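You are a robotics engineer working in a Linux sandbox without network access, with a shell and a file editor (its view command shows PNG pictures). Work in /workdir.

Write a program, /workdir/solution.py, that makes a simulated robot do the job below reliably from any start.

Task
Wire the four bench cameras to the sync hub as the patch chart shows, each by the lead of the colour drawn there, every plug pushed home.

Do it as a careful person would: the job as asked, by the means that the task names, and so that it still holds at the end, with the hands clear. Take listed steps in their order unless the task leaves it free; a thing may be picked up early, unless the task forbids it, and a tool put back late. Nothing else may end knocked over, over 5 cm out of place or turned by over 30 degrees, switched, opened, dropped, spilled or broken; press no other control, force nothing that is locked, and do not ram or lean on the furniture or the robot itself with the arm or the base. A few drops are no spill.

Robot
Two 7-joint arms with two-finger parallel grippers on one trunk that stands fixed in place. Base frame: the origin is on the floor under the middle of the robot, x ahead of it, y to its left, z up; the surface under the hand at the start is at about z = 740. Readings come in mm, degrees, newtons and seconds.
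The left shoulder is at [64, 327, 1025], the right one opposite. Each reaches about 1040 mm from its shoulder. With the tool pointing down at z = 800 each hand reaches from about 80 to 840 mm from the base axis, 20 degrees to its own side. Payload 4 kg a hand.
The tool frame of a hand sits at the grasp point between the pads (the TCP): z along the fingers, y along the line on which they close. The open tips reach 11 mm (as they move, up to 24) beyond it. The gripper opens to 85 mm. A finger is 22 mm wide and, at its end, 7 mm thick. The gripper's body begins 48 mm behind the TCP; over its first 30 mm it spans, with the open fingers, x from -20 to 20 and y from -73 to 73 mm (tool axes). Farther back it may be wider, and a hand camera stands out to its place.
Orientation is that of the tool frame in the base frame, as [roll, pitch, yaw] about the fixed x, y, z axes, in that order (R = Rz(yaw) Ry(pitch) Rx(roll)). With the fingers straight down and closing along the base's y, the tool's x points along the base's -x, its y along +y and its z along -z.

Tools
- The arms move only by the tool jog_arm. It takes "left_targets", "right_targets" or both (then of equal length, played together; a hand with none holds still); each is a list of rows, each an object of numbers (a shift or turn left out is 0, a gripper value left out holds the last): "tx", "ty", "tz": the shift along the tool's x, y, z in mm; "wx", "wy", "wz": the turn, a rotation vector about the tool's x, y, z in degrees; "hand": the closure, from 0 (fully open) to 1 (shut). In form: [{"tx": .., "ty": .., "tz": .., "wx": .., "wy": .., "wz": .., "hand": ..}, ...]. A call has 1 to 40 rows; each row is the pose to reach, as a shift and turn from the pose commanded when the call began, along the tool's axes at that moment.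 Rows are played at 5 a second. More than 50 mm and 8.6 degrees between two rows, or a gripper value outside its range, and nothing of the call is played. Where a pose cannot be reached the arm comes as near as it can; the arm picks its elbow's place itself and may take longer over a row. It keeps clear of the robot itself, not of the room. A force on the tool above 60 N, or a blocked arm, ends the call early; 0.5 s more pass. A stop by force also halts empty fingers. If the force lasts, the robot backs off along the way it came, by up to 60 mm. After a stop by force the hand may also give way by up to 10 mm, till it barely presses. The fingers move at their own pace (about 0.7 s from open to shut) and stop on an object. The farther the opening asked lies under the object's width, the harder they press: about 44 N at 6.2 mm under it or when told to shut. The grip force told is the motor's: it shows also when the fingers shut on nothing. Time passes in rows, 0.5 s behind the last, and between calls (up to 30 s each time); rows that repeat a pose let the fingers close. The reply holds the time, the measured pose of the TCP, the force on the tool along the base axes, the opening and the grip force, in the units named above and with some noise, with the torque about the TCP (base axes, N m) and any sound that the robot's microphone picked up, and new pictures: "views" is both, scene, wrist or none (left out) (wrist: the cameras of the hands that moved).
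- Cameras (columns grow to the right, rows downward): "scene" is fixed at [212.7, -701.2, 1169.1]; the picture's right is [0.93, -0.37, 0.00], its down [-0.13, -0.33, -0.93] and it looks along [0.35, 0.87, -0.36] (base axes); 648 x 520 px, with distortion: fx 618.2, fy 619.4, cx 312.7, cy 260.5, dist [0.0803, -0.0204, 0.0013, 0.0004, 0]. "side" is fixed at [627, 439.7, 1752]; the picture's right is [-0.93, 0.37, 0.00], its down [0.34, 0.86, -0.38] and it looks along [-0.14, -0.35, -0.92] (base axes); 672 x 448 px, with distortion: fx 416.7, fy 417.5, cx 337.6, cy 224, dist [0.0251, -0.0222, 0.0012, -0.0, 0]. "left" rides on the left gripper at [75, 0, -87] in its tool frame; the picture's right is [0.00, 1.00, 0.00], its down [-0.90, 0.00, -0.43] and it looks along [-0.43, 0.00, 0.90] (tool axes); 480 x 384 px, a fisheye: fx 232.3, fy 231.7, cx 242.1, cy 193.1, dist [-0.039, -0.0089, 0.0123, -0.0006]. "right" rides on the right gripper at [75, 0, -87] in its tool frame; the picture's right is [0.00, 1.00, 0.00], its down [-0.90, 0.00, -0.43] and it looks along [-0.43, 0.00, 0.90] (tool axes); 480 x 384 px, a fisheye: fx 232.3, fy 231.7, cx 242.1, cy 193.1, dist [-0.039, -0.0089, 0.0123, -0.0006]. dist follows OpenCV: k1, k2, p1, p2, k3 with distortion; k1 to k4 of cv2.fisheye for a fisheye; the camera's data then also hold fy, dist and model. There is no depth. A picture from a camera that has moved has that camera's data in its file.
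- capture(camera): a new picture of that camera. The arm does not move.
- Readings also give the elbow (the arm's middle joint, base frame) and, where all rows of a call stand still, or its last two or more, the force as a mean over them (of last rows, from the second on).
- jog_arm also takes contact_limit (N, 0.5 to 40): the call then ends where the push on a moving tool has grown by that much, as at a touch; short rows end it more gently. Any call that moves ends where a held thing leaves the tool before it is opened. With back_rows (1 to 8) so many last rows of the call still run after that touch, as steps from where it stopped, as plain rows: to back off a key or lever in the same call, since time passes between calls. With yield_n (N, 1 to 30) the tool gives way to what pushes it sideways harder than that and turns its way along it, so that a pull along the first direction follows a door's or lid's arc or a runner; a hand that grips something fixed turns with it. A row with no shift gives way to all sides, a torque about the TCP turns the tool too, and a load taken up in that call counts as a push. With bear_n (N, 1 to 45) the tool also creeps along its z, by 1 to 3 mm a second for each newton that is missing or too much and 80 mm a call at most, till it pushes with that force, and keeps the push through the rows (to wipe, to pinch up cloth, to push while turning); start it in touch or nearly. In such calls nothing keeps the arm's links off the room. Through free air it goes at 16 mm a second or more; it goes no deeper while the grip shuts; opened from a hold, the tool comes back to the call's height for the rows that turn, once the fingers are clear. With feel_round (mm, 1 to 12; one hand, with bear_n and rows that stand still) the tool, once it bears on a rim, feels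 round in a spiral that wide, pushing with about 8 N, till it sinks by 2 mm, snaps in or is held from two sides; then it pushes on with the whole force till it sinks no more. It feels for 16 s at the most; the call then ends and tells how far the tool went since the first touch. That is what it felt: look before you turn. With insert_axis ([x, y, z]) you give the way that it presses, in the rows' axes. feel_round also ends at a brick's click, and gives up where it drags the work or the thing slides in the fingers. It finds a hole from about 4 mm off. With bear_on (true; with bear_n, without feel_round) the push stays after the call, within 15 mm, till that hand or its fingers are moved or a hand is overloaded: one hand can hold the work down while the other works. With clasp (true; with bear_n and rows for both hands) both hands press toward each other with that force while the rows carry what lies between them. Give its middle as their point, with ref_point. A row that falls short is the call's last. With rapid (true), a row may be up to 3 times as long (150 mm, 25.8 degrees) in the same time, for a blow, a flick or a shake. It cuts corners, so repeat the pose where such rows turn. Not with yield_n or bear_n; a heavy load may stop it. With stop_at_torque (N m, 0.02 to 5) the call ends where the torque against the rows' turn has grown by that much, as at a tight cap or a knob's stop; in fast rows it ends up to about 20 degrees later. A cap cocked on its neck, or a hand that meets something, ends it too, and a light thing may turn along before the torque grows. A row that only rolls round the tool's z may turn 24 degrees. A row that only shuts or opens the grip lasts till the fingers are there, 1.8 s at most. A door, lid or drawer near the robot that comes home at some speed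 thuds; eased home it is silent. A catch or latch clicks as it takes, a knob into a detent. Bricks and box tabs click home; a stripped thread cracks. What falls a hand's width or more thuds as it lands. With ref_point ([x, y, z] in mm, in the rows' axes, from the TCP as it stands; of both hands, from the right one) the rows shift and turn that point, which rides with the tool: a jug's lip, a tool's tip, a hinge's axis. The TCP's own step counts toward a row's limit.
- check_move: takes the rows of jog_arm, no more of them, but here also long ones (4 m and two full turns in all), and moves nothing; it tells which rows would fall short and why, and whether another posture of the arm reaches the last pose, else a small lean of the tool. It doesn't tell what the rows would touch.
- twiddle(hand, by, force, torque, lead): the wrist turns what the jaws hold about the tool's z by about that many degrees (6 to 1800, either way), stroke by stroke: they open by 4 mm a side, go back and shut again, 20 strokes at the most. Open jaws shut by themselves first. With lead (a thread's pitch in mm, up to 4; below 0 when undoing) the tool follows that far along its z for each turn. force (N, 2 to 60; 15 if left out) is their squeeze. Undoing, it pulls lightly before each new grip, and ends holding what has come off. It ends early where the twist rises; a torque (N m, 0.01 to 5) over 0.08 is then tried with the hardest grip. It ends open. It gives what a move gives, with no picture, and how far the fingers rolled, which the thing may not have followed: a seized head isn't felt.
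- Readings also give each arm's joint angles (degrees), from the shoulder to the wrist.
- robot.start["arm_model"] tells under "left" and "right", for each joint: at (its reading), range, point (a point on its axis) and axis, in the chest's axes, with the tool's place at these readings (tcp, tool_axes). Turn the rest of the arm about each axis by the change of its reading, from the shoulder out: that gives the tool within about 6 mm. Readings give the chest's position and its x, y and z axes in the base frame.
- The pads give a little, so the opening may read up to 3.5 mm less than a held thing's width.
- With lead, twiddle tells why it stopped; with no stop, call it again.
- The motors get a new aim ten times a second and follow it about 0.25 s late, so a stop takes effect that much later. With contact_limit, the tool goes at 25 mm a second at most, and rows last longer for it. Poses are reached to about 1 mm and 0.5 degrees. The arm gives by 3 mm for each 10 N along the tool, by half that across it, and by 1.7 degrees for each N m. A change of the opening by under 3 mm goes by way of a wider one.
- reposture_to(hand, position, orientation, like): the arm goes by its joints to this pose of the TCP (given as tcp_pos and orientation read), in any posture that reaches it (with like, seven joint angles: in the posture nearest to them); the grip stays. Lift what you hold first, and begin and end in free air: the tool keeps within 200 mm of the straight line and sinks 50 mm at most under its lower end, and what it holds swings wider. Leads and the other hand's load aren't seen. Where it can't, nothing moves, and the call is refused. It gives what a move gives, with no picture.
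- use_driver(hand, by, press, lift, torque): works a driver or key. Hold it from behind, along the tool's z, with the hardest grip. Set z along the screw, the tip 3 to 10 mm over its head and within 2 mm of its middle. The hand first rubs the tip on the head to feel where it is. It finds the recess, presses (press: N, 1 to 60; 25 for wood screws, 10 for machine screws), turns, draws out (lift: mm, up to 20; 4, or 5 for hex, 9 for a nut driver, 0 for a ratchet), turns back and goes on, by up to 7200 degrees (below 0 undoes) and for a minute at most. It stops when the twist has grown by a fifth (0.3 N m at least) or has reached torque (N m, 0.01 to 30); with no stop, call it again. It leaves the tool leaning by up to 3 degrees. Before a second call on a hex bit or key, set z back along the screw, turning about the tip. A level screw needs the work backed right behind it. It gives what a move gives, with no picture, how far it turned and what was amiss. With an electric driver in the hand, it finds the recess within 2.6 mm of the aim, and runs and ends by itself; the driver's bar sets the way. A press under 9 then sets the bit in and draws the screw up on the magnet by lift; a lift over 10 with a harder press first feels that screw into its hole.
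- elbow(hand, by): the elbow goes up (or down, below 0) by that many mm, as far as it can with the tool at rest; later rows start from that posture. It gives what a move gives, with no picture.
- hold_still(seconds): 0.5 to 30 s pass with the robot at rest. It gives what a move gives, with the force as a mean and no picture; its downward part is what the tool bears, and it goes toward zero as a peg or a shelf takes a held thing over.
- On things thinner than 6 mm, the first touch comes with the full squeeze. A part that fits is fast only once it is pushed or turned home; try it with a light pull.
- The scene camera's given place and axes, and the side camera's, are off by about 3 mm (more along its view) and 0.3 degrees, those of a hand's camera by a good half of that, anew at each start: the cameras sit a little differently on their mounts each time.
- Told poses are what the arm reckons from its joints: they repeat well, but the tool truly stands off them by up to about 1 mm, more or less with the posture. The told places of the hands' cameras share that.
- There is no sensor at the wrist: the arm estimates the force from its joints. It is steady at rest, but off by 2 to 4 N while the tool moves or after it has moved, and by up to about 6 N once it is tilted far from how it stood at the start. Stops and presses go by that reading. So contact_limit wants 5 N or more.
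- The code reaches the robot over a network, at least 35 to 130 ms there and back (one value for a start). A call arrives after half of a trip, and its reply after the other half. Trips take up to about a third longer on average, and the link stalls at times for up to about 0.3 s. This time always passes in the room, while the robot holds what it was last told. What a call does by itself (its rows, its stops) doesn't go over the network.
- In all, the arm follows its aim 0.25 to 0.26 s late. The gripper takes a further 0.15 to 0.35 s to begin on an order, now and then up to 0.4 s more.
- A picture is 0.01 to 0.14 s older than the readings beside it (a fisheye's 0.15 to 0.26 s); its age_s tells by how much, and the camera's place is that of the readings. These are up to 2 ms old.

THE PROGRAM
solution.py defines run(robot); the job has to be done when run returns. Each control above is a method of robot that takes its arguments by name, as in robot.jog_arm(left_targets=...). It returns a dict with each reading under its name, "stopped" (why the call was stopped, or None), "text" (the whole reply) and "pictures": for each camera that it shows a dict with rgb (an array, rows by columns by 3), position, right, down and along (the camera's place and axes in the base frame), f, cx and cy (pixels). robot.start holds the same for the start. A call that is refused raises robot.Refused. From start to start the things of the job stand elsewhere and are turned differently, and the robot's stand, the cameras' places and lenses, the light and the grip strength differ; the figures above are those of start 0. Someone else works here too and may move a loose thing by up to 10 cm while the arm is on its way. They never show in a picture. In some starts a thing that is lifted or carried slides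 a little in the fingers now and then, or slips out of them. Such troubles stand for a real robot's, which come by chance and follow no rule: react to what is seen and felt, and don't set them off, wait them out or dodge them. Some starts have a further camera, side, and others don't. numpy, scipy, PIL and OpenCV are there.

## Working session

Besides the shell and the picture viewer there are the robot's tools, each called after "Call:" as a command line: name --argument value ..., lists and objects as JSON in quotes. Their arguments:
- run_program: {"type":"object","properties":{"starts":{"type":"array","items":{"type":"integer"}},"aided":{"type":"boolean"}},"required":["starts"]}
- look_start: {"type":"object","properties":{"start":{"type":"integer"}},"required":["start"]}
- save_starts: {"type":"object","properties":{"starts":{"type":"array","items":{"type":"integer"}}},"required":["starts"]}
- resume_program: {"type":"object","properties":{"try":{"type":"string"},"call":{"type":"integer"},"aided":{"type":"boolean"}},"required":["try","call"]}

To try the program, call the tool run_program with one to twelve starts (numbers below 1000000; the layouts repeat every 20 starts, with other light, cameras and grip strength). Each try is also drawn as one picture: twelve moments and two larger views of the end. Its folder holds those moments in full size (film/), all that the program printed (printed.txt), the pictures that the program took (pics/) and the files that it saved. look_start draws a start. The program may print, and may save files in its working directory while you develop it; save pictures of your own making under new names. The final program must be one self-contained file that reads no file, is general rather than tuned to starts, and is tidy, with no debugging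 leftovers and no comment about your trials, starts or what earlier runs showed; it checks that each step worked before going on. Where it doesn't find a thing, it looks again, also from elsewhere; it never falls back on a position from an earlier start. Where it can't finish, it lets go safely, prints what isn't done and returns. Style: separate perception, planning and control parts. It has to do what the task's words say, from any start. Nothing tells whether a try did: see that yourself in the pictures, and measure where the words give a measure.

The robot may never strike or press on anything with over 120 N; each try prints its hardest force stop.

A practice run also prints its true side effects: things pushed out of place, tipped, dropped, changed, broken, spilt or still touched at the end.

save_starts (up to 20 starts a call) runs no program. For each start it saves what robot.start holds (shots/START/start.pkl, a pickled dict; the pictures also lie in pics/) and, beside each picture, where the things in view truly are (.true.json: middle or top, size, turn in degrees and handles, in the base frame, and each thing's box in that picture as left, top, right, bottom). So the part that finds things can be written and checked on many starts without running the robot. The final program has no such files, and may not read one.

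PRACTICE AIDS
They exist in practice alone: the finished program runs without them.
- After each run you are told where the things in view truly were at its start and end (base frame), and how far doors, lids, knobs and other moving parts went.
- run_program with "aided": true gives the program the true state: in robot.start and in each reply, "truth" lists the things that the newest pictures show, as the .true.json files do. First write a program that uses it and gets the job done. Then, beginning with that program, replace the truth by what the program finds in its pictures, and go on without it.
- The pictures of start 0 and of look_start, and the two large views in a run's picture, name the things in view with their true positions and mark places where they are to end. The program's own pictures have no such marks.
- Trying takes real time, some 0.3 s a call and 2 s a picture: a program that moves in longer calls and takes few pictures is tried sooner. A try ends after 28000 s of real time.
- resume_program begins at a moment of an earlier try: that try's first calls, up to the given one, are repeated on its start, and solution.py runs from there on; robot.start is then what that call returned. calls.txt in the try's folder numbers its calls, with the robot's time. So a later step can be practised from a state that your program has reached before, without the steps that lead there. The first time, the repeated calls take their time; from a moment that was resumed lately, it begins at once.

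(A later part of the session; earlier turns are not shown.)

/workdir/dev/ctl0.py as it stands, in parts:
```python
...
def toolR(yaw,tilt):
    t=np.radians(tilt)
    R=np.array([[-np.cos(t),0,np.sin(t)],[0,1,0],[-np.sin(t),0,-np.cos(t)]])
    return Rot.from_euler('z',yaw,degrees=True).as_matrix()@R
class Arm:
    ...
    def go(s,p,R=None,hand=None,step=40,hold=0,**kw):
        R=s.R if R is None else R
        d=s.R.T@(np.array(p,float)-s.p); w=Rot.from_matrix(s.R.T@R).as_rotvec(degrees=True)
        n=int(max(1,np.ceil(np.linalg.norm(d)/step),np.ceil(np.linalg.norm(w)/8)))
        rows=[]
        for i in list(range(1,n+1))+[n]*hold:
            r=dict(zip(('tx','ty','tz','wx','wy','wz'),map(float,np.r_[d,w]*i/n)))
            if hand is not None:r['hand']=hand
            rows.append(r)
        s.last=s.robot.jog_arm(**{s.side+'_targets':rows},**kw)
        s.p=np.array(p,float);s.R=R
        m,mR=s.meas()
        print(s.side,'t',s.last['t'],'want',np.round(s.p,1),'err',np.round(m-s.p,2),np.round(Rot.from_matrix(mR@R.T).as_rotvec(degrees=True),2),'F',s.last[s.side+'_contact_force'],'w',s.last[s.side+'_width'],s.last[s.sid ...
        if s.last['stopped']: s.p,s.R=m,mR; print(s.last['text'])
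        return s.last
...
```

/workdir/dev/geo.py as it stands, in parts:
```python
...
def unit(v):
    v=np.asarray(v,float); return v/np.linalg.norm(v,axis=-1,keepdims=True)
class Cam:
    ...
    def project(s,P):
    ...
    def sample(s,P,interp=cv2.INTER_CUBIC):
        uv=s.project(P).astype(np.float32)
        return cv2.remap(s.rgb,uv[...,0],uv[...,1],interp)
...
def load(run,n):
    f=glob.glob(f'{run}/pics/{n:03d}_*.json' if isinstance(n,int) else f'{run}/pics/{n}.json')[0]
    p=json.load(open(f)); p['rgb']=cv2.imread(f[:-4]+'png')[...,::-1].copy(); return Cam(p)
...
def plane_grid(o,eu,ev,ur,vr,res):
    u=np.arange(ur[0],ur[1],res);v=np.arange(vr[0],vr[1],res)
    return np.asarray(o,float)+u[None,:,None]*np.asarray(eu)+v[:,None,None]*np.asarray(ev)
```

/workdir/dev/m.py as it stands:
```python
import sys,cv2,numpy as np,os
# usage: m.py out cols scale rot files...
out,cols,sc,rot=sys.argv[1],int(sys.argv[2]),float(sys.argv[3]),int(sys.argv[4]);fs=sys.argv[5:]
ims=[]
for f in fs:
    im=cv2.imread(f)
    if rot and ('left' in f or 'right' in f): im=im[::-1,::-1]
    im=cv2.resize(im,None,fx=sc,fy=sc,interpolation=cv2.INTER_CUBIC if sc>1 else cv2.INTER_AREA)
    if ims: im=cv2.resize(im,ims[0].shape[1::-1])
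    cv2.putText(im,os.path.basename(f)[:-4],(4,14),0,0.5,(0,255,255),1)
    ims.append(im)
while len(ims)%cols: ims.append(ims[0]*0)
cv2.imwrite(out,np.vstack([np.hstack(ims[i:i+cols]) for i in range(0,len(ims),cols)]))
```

```bash
cd /workdir; cat runs/003_start0/printed.txt | cut -c1-200 | head -90; P=runs/003_start0/pics; ls $P | grep png | tr '\n' ' '; python3 dev/m.py view/a.png 4 1 1 $(ls $P/*_right.png | sed -n 2,17p); python3 dev/m.py view/b.png 4 1 1 $(ls $P/*_right.png | sed -n 24,40p)  $(ls $P/*_scene.png | sed -n 2,4p)
```

```text
right t 2.8 want [ 674.6  100.  1041.5] err [0.15 0.9  0.29] [0.14 0.1  0.14] F [1.2, -0.1, 1.0] w 85.2 0.0 None [42.8, 42.2, -9.4, 62.4, 50.0, 52.9, 108.9]
right t 4.4 want [ 733.4  100.  1031.6] err [-0.58  0.4   0.54] [-0.08 -0.    0.14] F [0.7, -0.8, 0.2] w 85.2 0.1 None [37.6, 51.8, -14.0, 42.5, 43.4, 61.1, 123.7]
right t 6.2 want [ 729.5   29.3 1001.6] err [-0.51  1.16  0.54] [0.15 0.04 0.13] F [0.7, -0.2, 1.0] w 85.2 0.0 None [22.2, 42.2, -20.9, 68.8, 43.2, 38.4, 134.9]
right t 8.4 want [550.2   0.  943.9] err [-0.23 -0.1   0.2 ] [ 0.09 -0.   -0.07] F [-0.2, -0.7, -0.6] w 85.2 0.0 None [27.3, 34.7, -21.8, 84.0, 33.2, 52.8, 118.0]
right t 10.3 want [567.2  76.  883.9] err [-0.13  0.2   0.1 ] [ 0.09 -0.   -0.07] F [-0.5, 0.3, 0.0] w 85.2 0.0 None [35.9, 46.0, -17.9, 73.6, 35.1, 52.7, 113.5]
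right t 12.3 want [617.2  76.  803.9] err [-0.13  0.1   0.2 ] [ 0.09 -0.    0.03] F [-0.1, -0.6, -0.5] w 85.2 0.0 None [34.1, 56.3, -16.3, 67.8, 37.4, 47.4, 114.8]
right t 13.8 want [617.2 116.  803.9] err [-0.13  0.4   0.3 ] [ 0.09 -0.   -0.07] F [0.4, 0.3, 0.2] w 85.2 0.1 None [37.5, 59.8, -16.8, 59.7, 36.7, 52.2, 115.1]
right t 15.5 want [617.2  36.  803.9] err [-0.23  0.6   0.6 ] [ 0.09 -0.   -0.07] F [0.0, -0.7, 0.5] w 85.2 0.1 None [30.5, 53.2, -16.3, 74.8, 38.5, 43.2, 114.9]
right t 17.1 want [587.2  76.  793.9] err [ 0.37  0.4  -0.1 ] [ 0.09 -0.    0.03] F [0.6, -0.5, -0.7] w 85.2 0.1 None [36.0, 54.5, -15.3, 74.0, 39.0, 44.0, 109.9]
right t 19.2 want [598.3  48.6 803.9] err [ 0.3  -0.13  0.1 ] [ 0.13 -0.05 -0.07] F [0.3, -0.7, 0.5] w 85.2 0.1 None [22.7, 52.2, -26.1, 81.5, 43.5, 36.1, 136.2]
right t 21.9 want [598.3 103.4 803.9] err [ 0.1   0.63 -0.2 ] [ 0.09 -0.26  0.17] F [-1.6, -1.2, -0.2] w 85.2 0.1 None [43.8, 61.2, -8.7, 54.8, 30.9, 61.3, 93.2]
right t 23.9 want [608.3  76.  811.8] err [-0.04  1.   -0.15] [ 0.25  0.2  -0.13] F [-0.1, -0.8, 0.8] w 85.2 0.1 None [48.1, 51.2, 1.3, 83.7, 52.4, 30.7, 89.5]
right t 26.0 want [599.3  76.  839.9] err [-0.1   0.    0.43] [ 0.1  -0.1  -0.19] F [0.3, -0.4, 0.0] w 85.2 0.0 None [28.0, 60.8, -29.2, 50.4, 30.5, 70.7, 127.6]
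right t 28.3 want [ 599.2 -112.   843.9] err [-0.73  0.9   0.6 ] [-0.09  0.1   0.07] F [0.1, 0.2, -0.9] w 85.2 0.0 None [12.7, 40.7, -22.2, 95.5, 43.4, 35.3, 118.7]
right t 30.0 want [ 619.2 -112.   803.9] err [-0.23  0.9   0.5 ] [-0.09  0.1   0.07] F [-0.2, -0.9, -0.4] w 85.2 0.1 None [13.6, 46.0, -19.7, 93.1, 46.0, 32.1, 117.3]
right t 31.6 want [619.2 -87.  803.9] err [-0.13  0.3   0.4 ] [-0.09  0.1   0.07] F [-0.4, -1.0, 0.2] w 85.2 0.0 None [16.2, 47.1, -19.8, 90.6, 45.6, 34.0, 116.0]
right t 33.5 want [ 619.2 -137.   803.9] err [0.47 0.4  0.4 ] [-0.09  0.1   0.07] F [0.3, 0.2, 0.3] w 85.2 0.1 None [10.5, 45.2, -20.0, 95.3, 46.8, 30.4, 118.6]
right t 35.1 want [ 589.2 -112.   793.9] err [0.47 0.6  0.5 ] [-0.09  0.1   0.07] F [1.4, -1.0, 0.4] w 85.2 0.0 None [16.3, 44.3, -17.0, 99.1, 48.8, 27.9, 111.5]
right t 37.2 want [ 600.3 -139.4  803.9] err [-0.    0.17  0.3 ] [0.   0.22 0.13] F [0.5, -0.3, 0.4] w 85.2 0.0 None [-2.9, 46.2, -33.2, 100.3, 51.3, 26.7, 143.5]
right t 39.8 want [600.3 -84.6 803.9] err [-0.6   0.33  0.5 ] [ 0.09 -0.04  0.13] F [-1.8, 0.5, -0.4] w 85.2 0.1 None [26.8, 47.2, -10.6, 87.6, 39.0, 41.4, 93.0]
right t 42.2 want [ 610.3 -112.   811.8] err [ 0.26  0.7  -0.15] [-0.08  0.1  -0.06] F [1.1, 0.0, 0.4] w 85.2 0.1 None [50.1, 44.3, 29.4, 109.8, 75.8, -1.6, 70.2]
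right t 46.1 want [ 601.3 -112.   839.9] err [-0.2   0.7  -0.27] [-0.1  -0.2   0.19] F [-0.3, -0.1, -1.0] w 85.2 0.1 None [12.1, 46.8, -20.0, 78.4, 21.0, 53.7, 142.6]
right t 48.4 want [ 480. -230.  800.] err [-0.3  0.1  0.3] [-0.  -0.1 -0.2] F [0.3, 0.3, -0.9] w 0.0 35.3 None [-1.7, 38.5, -21.9, 107.6, 22.1, 38.0, 146.3]
right t 49.4 want [ 480. -230.  775.] err [0.1 0.3 0. ] [ 0.  -0.  -0.2] F [-0.7, 0.0, -1.0] w 0.0 35.1 None [-0.6, 41.3, -20.3, 108.4, 23.9, 34.4, 144.8]
right t 53.2 want [ 480. -230.  750.] err [-0.1  0.4 14. ] [ 0.  -0.  -0.2] F [0.2, -0.8, 0.3] w 0.0 35.5 stopped in row 16 (right hand): the force on the tool changed by as much as was asked; the com
t: 53.2
left_tcp_pos: [441.8, 317.3, 1075.5]
left_orientation: [-180.0, 0.1, -180.0]
left_contact_force: [0.2, 0.2, -0.6]
left_moment: [0.04, 0.12, -0.02]
left_width: 85.2
left_grasp_force: 0.0
left_joint angles: [126.1, -41.9, 77.5, 91.7, 41.1, 97.0, 133.4]
left_elbow: [230.9, 546.8, 1342.0]
right_tcp_pos: [479.9, -229.6, 764.0]
right_orientation: [180.0, 0.0, 179.8]
right_contact_force: [0.2, -0.8, 0.3]
right_moment: [0.26, 0.05, 0.06]
right_width: 0.0
right_grasp_force: 35.5
right_joint angles: [0.0, 42.6, -19.6, 108.7, 24.7, 32.8, 144.0]
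right_elbow: [343.2, -336.0, 1336.2]
right joints allow a turn about the tool's z of: [360.0, -70.0]
chest position: [0.0, 0.1, 1024.8]
chest axes: [[1.0, 0.0, 0.0], [0.0, 1.0, 0.0], [0.0, 0.0, 1.0]]
stopped in row 16 (right hand): the force on the tool changed by as much as was asked; the commanded pose now lies on the row's line, as far along as the tool got
right t 55.3 want [ 480. -230.  790.] err [-0.2 -0.1  0.2] [0.19 0.   0.27] F [0.5, -0.9, -0.6] w 14.9 0.1 None [25.4, 32.9, 10.9, 128.7, 37.4, -0.5, 125.6]
right t 56.5 want [ 480. -230.  775.] err [-0.1 -0.4 -0.1] [0.19 0.   0.27] F [0.5, 0.6, 0.7] w 14.9 0.2 None [27.6, 35.6, 14.1, 129.2, 37.1, -4.1, 125.3]
right t 59.5 want [ 480. -230.  750.] err [ 0.4  0.1 16.6] [0.09 0.   0.23] F [0.7, 0.2, 0.2] w 14.9 0.0 stopped in row 12 (right hand): the force on the tool changed by as much as was asked; the comm
t: 59.5
left_tcp_pos: [441.8, 317.3, 1075.5]
left_orientation: [-180.0, 0.1, -180.0]
left_contact_force: [-0.2, 0.5, -1.8]
left_moment: [0.01, 0.16, 0.07]
left_width: 85.2
left_grasp_force: 0.1
left_joint angles: [126.1, -41.9, 77.4, 91.7, 41.1, 97.0, 133.4]
left_elbow: [230.9, 546.8, 1342.0]
right_tcp_pos: [480.4, -229.9, 766.6]
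right_orientation: [179.9, 20.0, -179.8]
right_contact_force: [0.7, 0.2, 0.2]
right_moment: [0.04, 0.07, 0.05]
right_width: 14.9
right_grasp_force: 0.0
right_joint angles: [28.8, 37.2, 15.6, 129.3, 36.8, -6.0, 125.2]
right_elbow: [287.0, -212.0, 1359.0]
right joints allow a turn about the tool's z of: [360.0, -90.0]
chest position: [0.0, 0.1, 1024.8]
chest axes: [[1.0, 0.0, 0.0], [0.0, 1.0, 0.0], [0.0, 0.0, 1.0]]
stopped in row 12 (right hand): the force on the tool changed by as much as was asked; the commanded pose now lies on the row's line, as far along as the tool got
right t 61.5 want [ 480. -230.  790.] err [-0.7 -0.5 -0.5] [0.09 0.   0.03] F [0.7, 0.6, 0.3] w 20.8 0.1 None [25.5, 33.0, 11.1, 128.8, 38.2, -0.7, 124.8]
right t 63.8 want [ 480. -230.  790.] err [-0.7 -0.5 -0.5] [0.09 0.   0.03] F [0.7, 0.5, 0.5] w 26.0 0.1 None [25.5, 33.0, 11.1, 128.8, 38.2, -0.7, 124.8]
right t 66.0 want [ 480. -230.  790.] err [-0.7 -0.5 -0.5] [0.09 0.   0.03] F [0.7, 0.5, 0.6] w 34.1 0.1 None [25.5, 33.0, 11.1, 128.8, 38.2, -0.7, 124.8]
right t 68.1 want [ 480. -230.  790.] err [-0.7 -0.5 -0.5] [0.09 0.   0.03] F [0.8, 0.7, 0.7] w 42.8 0.1 None [25.5, 33.0, 11.1, 128.8, 38.2, -0.7, 124.8]
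right t 70.3 want [ 480. -230.  790.] err [-0.7 -0.5 -0.5] [0.09 0.   0.03] F [0.7, 0.8, 0.9] w 60.1 0.0 None [25.5, 33.0, 11.1, 128.8, 38.2, -0.7, 124.8]
right t 72.0 want [ 450. -230.  950.] err [-1.   0.1  0. ] [ 0.  -0.1  0. ] F [0.1, -0.7, -0.4] w 84.9 0.0 None [-0.2, 9.1, -21.8, 121.3, 19.2, 32.7, 144.8]
left t 74.6 want [578.2 385.  883.9] err [-0.43 -0.5   0.  ] [-0.09  0.1   0.07] F [-0.5, 1.2, 0.0] w 85.2 0.1 None [124.6, -59.7, 94.7, 109.2, 78.8, 64.2, 125.1]
left t 76.5 want [628.2 385.  803.9] err [ 0.07  0.3  -0.2 ] [-0.09  0.1   0.07] F [-1.7, 0.6, -0.2] w 85.2 0.0 None [131.2, -68.7, 103.8, 103.3, 88.6, 60.3, 124.0]
left t 77.9 want [628.2 410.  803.9] err [-0.23  0.6  -0.1 ] [-0.09  0.1   0.07] F [0.3, 0.7, 0.7] w 85.2 0.2 None [128.3, -69.1, 103.5, 102.5, 88.0, 59.9, 127.8]
left t 79.6 want [628.2 360.  803.9] err [ 0.07  0.6  -0.2 ] [-0.09  0.1   0.07] F [-2.5, -0.4, -1.1] w 85.2 0.0 None [134.1, -68.3, 104.1, 103.7, 89.2, 60.7, 120.5]
left t 81.3 want [598.2 385.  793.9] err [-0.33  0.   -0.1 ] [-0.09  0.1   0.07] F [-1.8, -0.2, 1.4] w 85.2 0.1 None [129.0, -68.2, 104.4, 109.6, 91.5, 59.0, 119.2]
left t 83.3 want [609.3 357.6 803.9] err [-0.    0.17  0.  ] [-0.21 -0.21 -0.  ] F [-0.7, 2.5, -2.3] w 85.2 0.1 None [139.9, -64.9, 107.6, 106.0, 90.8, 66.4, 88.6]
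left t 86.0 want [609.3 412.4 803.9] err [-0.5  -0.17 -0.2 ] [-0.04  0.13  0.17] F [-2.3, -0.3, -0.6] w 85.2 0.0 None [121.7, -78.0, 93.1, 102.4, 85.6, 65.6, 159.8]
left t 88.2 want [619.3 385.  811.8] err [-0.34  0.1  -0.05] [-0.08 -0.1   0.14] F [-2.1, 0.1, -1.5] w 85.2 0.1 None [124.4, -84.8, 89.2, 120.1, 117.8, 74.0, 110.2]
left t 90.2 want [610.3 385.  839.9] err [-0.2   0.4   0.13] [ 0.1  -0.1   0.21] F [1.6, 1.0, -2.7] w 85.2 0.0 None [135.9, -77.7, 86.4, 88.2, 81.5, 90.4, 135.0]
left t 93.1 want [567.2  76.  883.9] err [0.17 0.1  0.1 ] [ 0.09 -0.1   0.03] F [-2.1, 1.1, -0.9] w 85.2 0.1 None [169.5, -68.9, 89.6, 97.6, 89.2, 86.8, 92.2]
left t 95.0 want [617.2  76.  803.9] err [-0.03  0.3  -0.4 ] [ 0.09 -0.1   0.03] F [-1.2, 0.0, -1.4] w 85.2 0.1 None [170.5, -77.4, 96.0, 92.2, 97.7, 81.2, 95.9]
left t 96.4 want [617.2 116.  803.9] err [-0.03  0.3  -0.2 ] [ 0.09 -0.1   0.13] F [-1.8, 0.8, 0.2] w 85.2 0.1 None [165.0, -76.9, 95.7, 96.3, 97.5, 80.1, 97.1]
left t 98.1 want [617.2  36.  803.9] err [0.57 3.2  0.2 ] [-0.28  0.1   0.1 ] F [-1.5, 0.3, -0.9] w 85.2 0.0 None [175.2, -79.6, 93.8, 87.8, 99.2, 84.0, 95.9]
left t 99.8 want [587.2  76.  793.9] err [ 0.37  2.9  -0.2 ] [-0.38  0.1   0.06] F [0.3, 0.6, -0.9] w 85.2 0.0 None [169.4, -79.3, 94.1, 98.4, 99.9, 83.4, 90.8]
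000_left.png 000_right.png 000_scene.png 000_side.png 002_right.png 004_right.png 007_right.png 009_right.png 011_right.png 014_right.png 016_right.png 018_right.png 020_right.png 023_right.png 025_right.png 027_right.png 030_right.png 032_right.png 034_right.png 037_right.png 039_right.png 041_right.png 044_right.png 046_right.png 049_right.png 051_right.png 054_right.png 057_scene.png 058_right.png 060_scene.png 061_right.png 064_scene.png 065_right.png 067_right.png 069_right.png 072_right.png 074_right.png 076_right.png 080_left.png 082_left.png 085_left.png 087_left.png 089_left.png 092_left.png 094_left.png 096_left.png 099_left.png 101_left.png 103_left.png 106_left.png 108_left.png 110_left.png 112_left.png 115_left.png 117_left.png 119_left.png 
```

View /workdir/view/a.png

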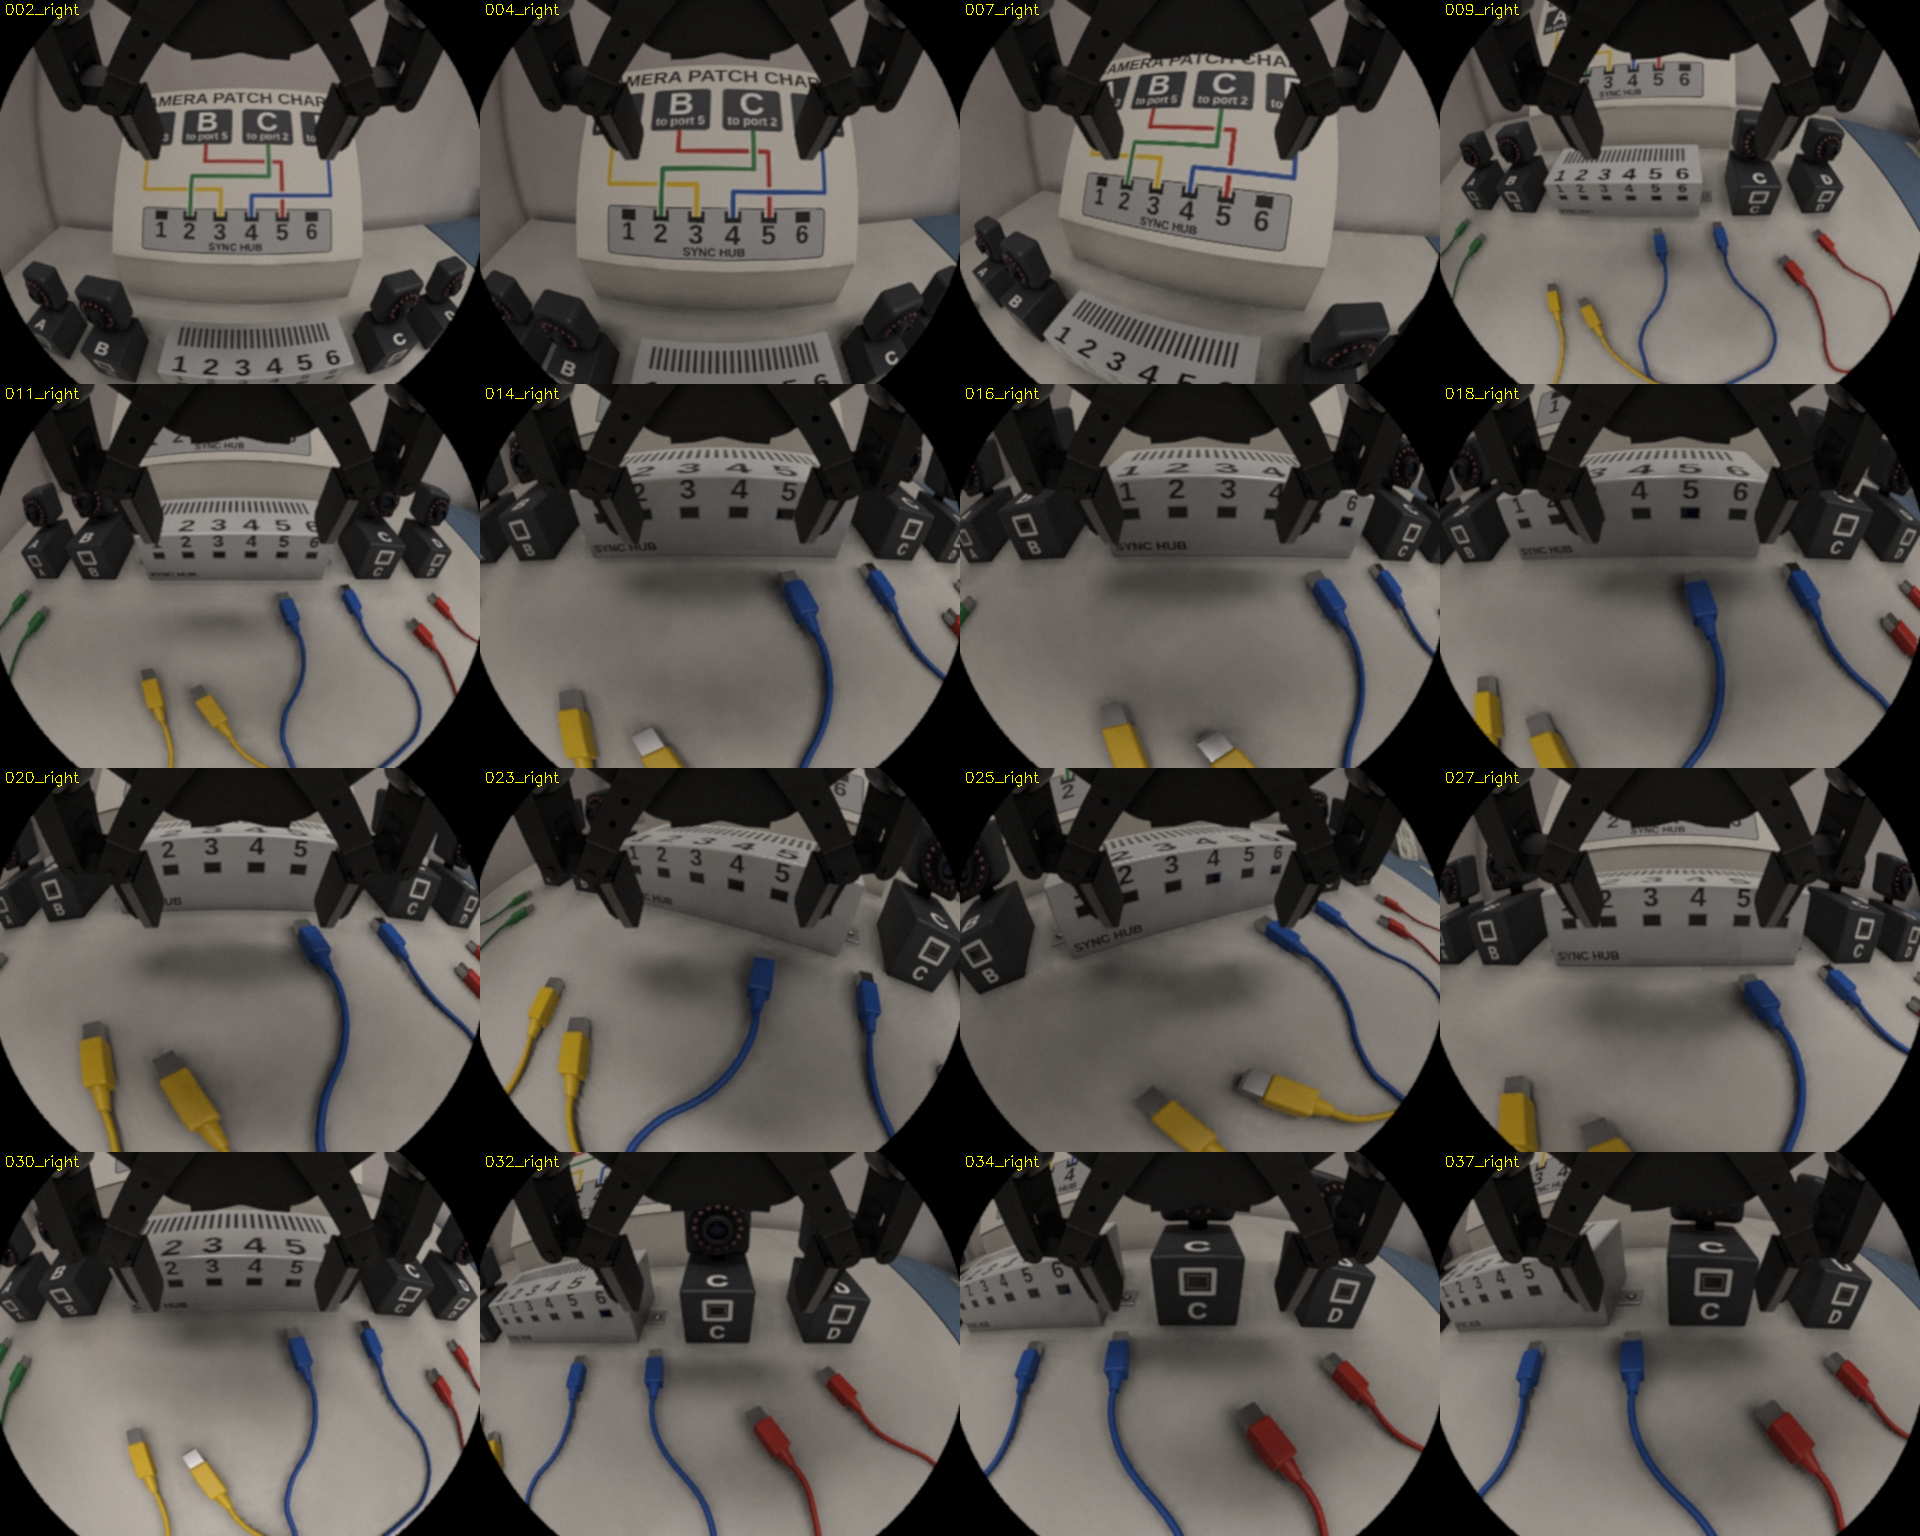

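View /workdir/view/b.png

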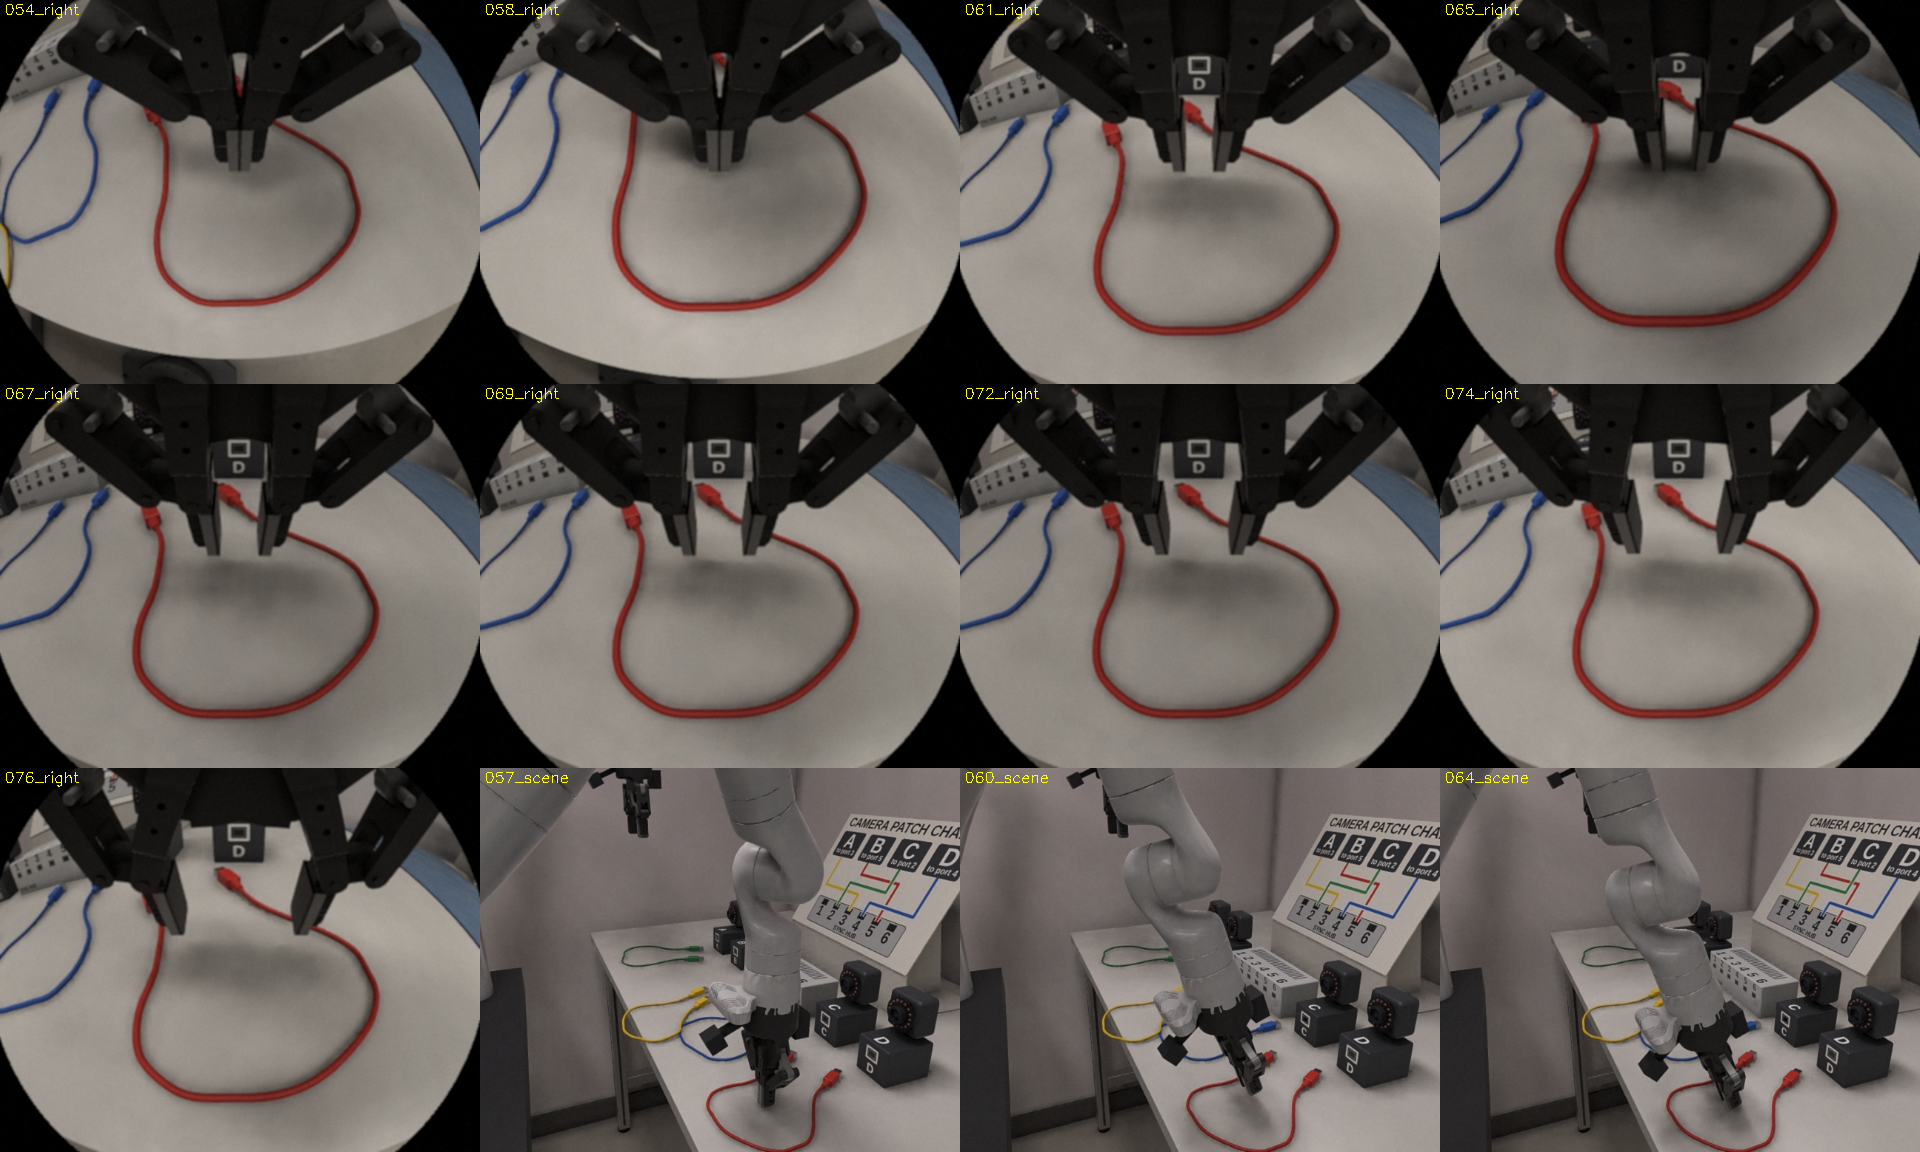

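```bash
cd /workdir; cat > dev/ba0.py <<'E'
import sys;sys.path.insert(0,'dev')
from geo import *
from scipy.optimize import least_squares
from scipy import ndimage as ndi
import copy
R='runs/003_start0'
def frame(p):
    a=np.radians(p[3]); return np.array(p[:3]),np.array([np.sin(a),-np.cos(a),0]),np.array([0,0,1.])
def rect(cu,w,h,pol,n=4):
    out=[]
    for s in (-1,1):
        for t in np.linspace(-1,1,n):
            out.append([cu+s*w/2,t*(h/2-2),s*pol,0]); out.append([cu+t*(w/2-2),s*h/2,0,s*pol])
    return out
def model(kind,d):
    if kind=='H': return np.array(sum([rect((i-2.5)*d[0],d[1],d[2],1,3) for i in range(6)],[]))
    return np.array(rect(0,d[3],d[4],-1,6)+rect(0,d[5],d[6],1,5))
def adj(c,he):
    c=copy.copy(c); c.pos=c.pos+he[:3]@c.R; c.R=Rot.from_rotvec(he[3:6],degrees=True).as_matrix()@c.R; return c
def proj(c,kind,p,d):
    o,eu,ev=frame(p); m=model(kind,d)
    P=o+m[:,:1]*eu+m[:,1:2]*ev
    uv=c.project(P); t=unit(c.project(P+.1*(-m[:,3:4]*eu+m[:,2:3]*ev))-uv); n=np.c_[t[:,1],-t[:,0]]
    nn=c.project(P+.1*(m[:,2:3]*eu+m[:,3:4]*ev))-uv; n*=np.sign((n*nn).sum(1))[:,None]
    return uv,n
def measure(c,kind,p,d,rng):
    uv,n=proj(c,kind,p,d); g=c.gray
    s=np.arange(-rng-1,rng+1.01,.25)
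    Q=uv[:,None]+s[None,:,None]*n[:,None]
    I=ndi.map_coordinates(g,[Q[...,1],Q[...,0]],order=3,prefilter=False)
    G=ndi.gaussian_filter1d(I,2,axis=1,order=1)[:,4:-4]; s=s[4:-4]
    k=G.argmax(1); ok=(k>0)&(k<len(s)-1); k=np.clip(k,1,len(s)-2); i=np.arange(len(k))
    a,b,e=G[i,k-1],G[i,k],G[i,k+1]
    off=s[k]+.25*.5*(a-e)/(a-2*b+e-1e-9)
    ok&=b>0.35*np.percentile(b,70)
    ok&=c.free[np.clip(uv[:,1].astype(int),0,383),np.clip(uv[:,0].astype(int),0,479)]
    return uv+off[:,None]*n,ok
def run(side,views,poses):
    cams={n:load(R,n) for v in views.values() for n in v}
    mx=np.max([c.rgb.mean(2) for c in cams.values()],0); sd=np.percentile([c.rgb.mean(2) for c in cams.values()],90,axis=0)
    free=ndi.binary_erosion(ndi.binary_opening(np.std([c.rgb.mean(2) for c in cams.values()],axis=0)>9,iterations=2),iterations=5)
    for c in cams.values(): c.gray=ndi.spline_filter(c.rgb.astype(float).mean(2)); c.free=free
    ks=list(views); d=np.array([33.6,12.8,9.2,25.5,22.5,18.5,15.5]); x=np.r_[np.zeros(6),d,np.concatenate([poses[k] for k in ks])]
    for it,rng in enumerate((6,4,3,2,2,2)):
        M={(k,n):measure(adj(cams[n],x[:6]),k,x[13+4*j:17+4*j],x[6:13],rng) for j,k in enumerate(ks) for n in views[k]}
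        def res(x,split=False):
            o={}
            for j,k in enumerate(ks):
                for n in views[k]:
                    uv,nn=proj(adj(cams[n],x[:6]),k,x[13+4*j:17+4*j],x[6:13]); m,ok=M[k,n]
                    o[k,n]=(((uv-m)*nn).sum(1)[ok],nn[ok])
            if split: return o
            return np.r_[np.concatenate([v[0] for v in o.values()]),x[:3]*.1,x[3:6]*.5,(x[6:13]-d)*(20 if it<3 else .01)]
        x=least_squares(res,x,loss='soft_l1',f_scale=.3).x
    print(side,'he',x[:6].round(2),'dims',x[6:13].round(2),'\n poses',x[13:].round(2))
    for k,(r,nn) in res(x,True).items():
        sh=np.linalg.lstsq(nn,r,rcond=None)[0]; print(k,len(r),r.std().round(2),sh.round(2),(r-nn@sh).std().round(2))
run('right',{'H':[11,14,16,18,20,23,25,27,30],'C':[32,34,37,39,41,44,46,49,51]},{'H':[657,76,782,0.5],'C':[659,-112,781.5,0]})
cs=[load(R,n) for n in (82,85,87,89)]
ims=[np.clip(c.sample(plane_grid([668,385,780],[0,-1,0],[0,0,-1],(-40,40),(-30,50),.25))*1.5,0,255).astype(np.uint8) for c in cs]
cv2.imwrite('view/a.png',np.hstack(ims)[...,::-1])
E
python3 dev/ba0.py
```

```text
right he [1.04 0.77 1.42 0.04 0.04 0.04] dims [33.99 12.82  8.75 25.85 22.66 18.45 15.03] 
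 poses [ 6.6092e+02  7.9120e+01  7.8175e+02  3.0000e-02  6.6100e+02 -1.1101e+02
  7.8157e+02  1.5000e-01]
('H', 11) 72 0.14 [0.08 0.05] 0.13
('H', 14) 40 0.24 [0.05 0.3 ] 0.13
('H', 16) 52 0.37 [-0.44 -0.13] 0.15
('H', 18) 55 0.19 [0.09 0.16] 0.14
('H', 20) 48 0.28 [ 0.15 -0.34] 0.1
('H', 23) 53 0.2 [-0.09 -0.17] 0.15
('H', 25) 59 0.14 [0.02 0.01] 0.14
('H', 27) 59 0.14 [-0.    0.01] 0.14
('H', 30) 48 0.15 [0.01 0.06] 0.14
('C', 32) 44 0.13 [-0.06  0.04] 0.12
('C', 34) 44 0.28 [ 0.05 -0.37] 0.1
('C', 37) 44 0.13 [-0.01  0.13] 0.09
('C', 39) 44 0.17 [-0.13  0.1 ] 0.12
('C', 41) 44 0.14 [0.15 0.04] 0.09
('C', 44) 44 0.11 [ 0.   -0.06] 0.1
('C', 46) 44 0.17 [-0.   -0.18] 0.11
('C', 49) 44 0.18 [0.06 0.18] 0.12
('C', 51) 44 0.15 [-0.09  0.05] 0.14
```

View /workdir/view/a.png

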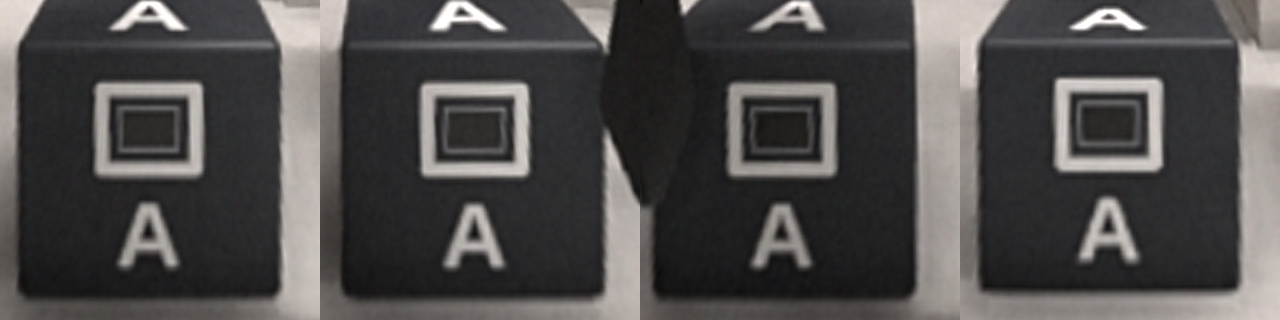

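```bash
cd /workdir; python3 - <<'E'
import re
s=open('dev/ctl0.py').read()
s=s.replace("""        if s.last['stopped']: s.p,s.R=m,mR; print(s.last['text'])""","""        extra=[l for l in s.last['text'].split('\\n') if not l.startswith(('t:','left_','right_','chest','right joints','left joints'))]
        if extra: print('   ',extra)
        if s.last['stopped'] or np.linalg.norm(m-s.p)>12: s.p,s.R=m,mR""").replace("""s.last['stopped'],s.last[s.side+'_joint angles'])""","""'M',s.last[s.side+'_moment'])""")
open('dev/ctl0.py','w').write(s)
E
cat dev/ctl0.py > solution.py; cat >> solution.py <<'E'
def fl(yaw):
    a=np.radians(yaw); return np.array([np.cos(a),np.sin(a),0]),np.array([-np.sin(a),np.cos(a),0])
Z=np.array([0,0,1.])
def pick(A,c,yaw,tilt):
    f,l=fl(yaw); t=np.radians(tilt)
    back=3+24.3*np.sin(t)+11*np.cos(t); h=24.3*np.cos(t)+11*np.sin(t)+1
    p=np.array([c[0],c[1],740+h])+f*(14.5-back)
    A.go(p+60*Z-10*f,toolR(yaw,tilt),hand=0.7,hold=2); A.robot.capture(camera=A.side)
    A.go(p+20*Z,hold=2);A.robot.capture(camera=A.side)
    A.go(p,step=10,hold=2);A.robot.capture(camera=A.side)
    A.go(p,hand=1,hold=4);A.robot.capture(camera=A.side)
    A.go(p+40*Z,step=15,hold=2);A.robot.capture(camera=A.side)
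    return back,h-6.5
def run(robot):
    L=Arm(robot,'left');R=Arm(robot,'right')
    tilt=15
    R.go([560,0,900],toolR(11,tilt))
    back,up=pick(R,[610,23],11,tilt)
    f,l=fl(0)
    home=np.array([660.9,62.1,781.7])-back*f+up*Z
    R.go(home-35*f,toolR(0,tilt),step=15,hold=3);robot.capture(camera='right')
    R.go(home-18*f,step=15,hold=3);robot.capture(camera='right')
    for d in (14,13,12,11,10,9,8,7,6,5,4,3,2,1,0,-1,-2,-3,-4):
        r=R.go(home-d*f,hold=2)
        if d in (12,6,0,-4): robot.capture(camera='right')
        if abs(r['right_contact_force'][0])>30:break
    robot.capture(camera='scene')
    for d in (-2,0,1,2,3,4,5,6,8,0,-2,-3,0):
        r=R.go(home-d*f,hold=2)
    R.go(R.p,hand=0.74,hold=4);robot.capture(camera='right')
    R.go(R.p+25*Z-5*f,step=10,hold=2);robot.capture(camera='right')
    R.go(R.p+60*Z,hold=2);robot.capture(camera='right')
    R.go([520,0,950],hand=0,hold=2);robot.capture(camera='right');robot.capture(camera='scene')
E
```

```text
(no output)
```

Call:
run_program --starts '[0]'

```text
start 0: the program ran to its end; ended at 62 s after 61 calls; force stops 0; side effects: none; picture: runs/004_start0/film.png
truly, at the start (base frame, mm): yellow patch lead middle [402.0, 71.0, 744.0]; yellow plug middle [516.0, 150.0, 746.0], turned -67.0 degrees; yellow plug middle [506.0, 99.0, 747.0], turned -55.0 degrees; red patch lead middle [470.0, -242.0, 743.0]; red plug middle [560.0, -149.0, 746.0], turned -62.0 degrees; red plug middle [598.0, -219.0, 746.0], turned -62.0 degrees; green patch lead middle [475.0, 428.0, 743.0]; green plug middle [604.0, 422.0, 746.0], turned -111.0 degrees; green plug middle [576.0, 347.0, 746.0], turned -111.0 degrees; blue patch lead middle [493.0, -32.0, 743.0]; blue plug middle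 [610.0, 23.0, 746.0], turned -79.0 degrees; blue plug middle [620.0, -56.0, 746.0], turned -83.0 degrees
truly, at the end (base frame, mm): yellow patch lead middle [402.0, 72.0, 743.0]; yellow plug middle [516.0, 150.0, 746.0], turned -67.0 degrees; yellow plug middle [506.0, 99.0, 746.0], turned -56.0 degrees; red patch lead middle [470.0, -242.0, 743.0]; red plug middle [560.0, -149.0, 746.0], turned -62.0 degrees; red plug middle [598.0, -219.0, 746.0], turned -62.0 degrees; green patch lead middle [475.0, 428.0, 743.0]; green plug middle [604.0, 422.0, 746.0], turned -111.0 degrees; green plug middle [576.0, 347.0, 746.0], turned -111.0 degrees; blue patch lead middle [510.0, 5.0, 751.0]; blue plug middle [645.0, 63.0, 782.0], turned -90.0 degrees; blue plug middle [620.0, -56.0, 746.0], turned -90.0 degrees; patch chart middle [935.0, 103.0, 918.0], turned -92.0 degrees
-0.   0.3  0.1] F [-8.9, -1.7, 3.5] w 14.9 44.1 M [-0.07, 0.18, 0.06]
    ['heard: snap']
right t 38.6 want [645.   62.1 802.5] err [-3.49  0.7   0.18] [-0.1   0.3   0.07] F [-9.9, -2.3, 3.6] w 14.9 43.8 M [-0.08, 0.18, 0.02]
right t 39.9 want [643.   62.1 802.5] err [-1.49  0.7   0.08] [-0.   0.1 -0. ] F [-6.8, -1.4, 2.5] w 14.9 44.0 M [-0.05, 0.06, 0.03]
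right t 41.1 want [641.   62.1 802.5] err [0.41 0.6  0.08] [ 0.1  -0.1   0.13] F [-1.5, 0.9, -0.5] w 14.9 43.7 M [-0.04, 0.0, 0.07]
right t 42.3 want [640.   62.1 802.5] err [1.41 0.6  0.08] [ 0.1  -0.1   0.13] F [-0.8, 0.7, -0.5] w 14.9 43.6 M [-0.05, 0.0, 0.06]
right t 43.5 want [639.   62.1 802.5] err [ 2.41  0.5  -0.02] [ 0.1  -0.2   0.13] F [2.3, 2.1, -1.6] w 14.9 44.0 M [-0.03, -0.05, 0.09]
right t 44.6 want [638.   62.1 802.5] err [ 3.31  0.5  -0.02] [ 0.1  -0.3   0.13] F [3.9, 2.2, -2.0] w 14.9 43.3 M [-0.04, -0.02, 0.09]
right t 45.8 want [637.   62.1 802.5] err [ 4.31  0.5  -0.12] [ 0.19 -0.4   0.15] F [5.3, 2.1, -2.5] w 14.9 44.0 M [-0.02, -0.03, 0.1]
right t 47.0 want [636.   62.1 802.5] err [ 5.21  0.4  -0.12] [ 0.19 -0.5   0.15] F [7.5, 3.2, -3.7] w 14.9 43.2 M [0.01, -0.07, 0.14]
right t 48.2 want [635.   62.1 802.5] err [5.41 0.6  0.08] [ 0.19 -0.6   0.15] F [8.6, 3.0, -3.7] w 14.9 43.8 M [0.0, -0.03, 0.12]
right t 49.4 want [633.   62.1 802.5] err [ 6.11  0.2  -0.12] [ 0.19 -0.7   0.15] F [9.0, 2.7, -4.0] w 14.9 43.6 M [0.03, -0.11, 0.14]
right t 50.5 want [641.   62.1 802.5] err [-1.69  0.4   0.18] [-0.1   0.1   0.07] F [-3.9, -2.0, 0.4] w 14.9 43.6 M [0.1, -0.05, 0.02]
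right t 51.7 want [643.   62.1 802.5] err [-3.49  0.4   0.28] [-0.19  0.3   0.05] F [-7.3, -3.7, 1.8] w 14.9 43.4 M [0.11, 0.03, 0.02]
right t 52.9 want [644.   62.1 802.5] err [-4.39  0.5   0.38] [-0.19  0.4   0.05] F [-8.6, -3.6, 2.2] w 14.9 43.6 M [0.15, 0.04, -0.01]
right t 54.1 want [641.   62.1 802.5] err [-1.39  0.5   0.18] [-0.1   0.1   0.07] F [-4.1, -2.5, 0.5] w 14.9 43.4 M [0.19, -0.04, 0.04]
right t 56.7 want [641.   62.1 802.5] err [-1.39  0.5   0.18] [-0.1   0.1   0.07] F [-0.4, -0.8, -0.7] w 21.7 0.1 M [0.19, -0.09, 0.05]
right t 58.4 want [636.   62.1 827.5] err [ 0.31  0.8  -0.32] [-0.1   0.1   0.07] F [0.7, -0.5, 0.2] w 21.7 0.1 M [0.15, 0.09, 0.09]
right t 59.9 want [636.   62.1 887.5] err [-0.09  0.2  -0.32] [-0.1   0.1   0.07] F [0.4, -0.1, -0.1] w 21.7 0.0 M [0.0, 0.1, 0.03]
right t 61.7 want [520.   0. 950.] err [0.2 0.5 0.1] [ 0.1  -0.2   0.03] F [0.3, 0.1, -0.9] w 85.2 0.0 M [0.03, -0.05, -0.08]
```

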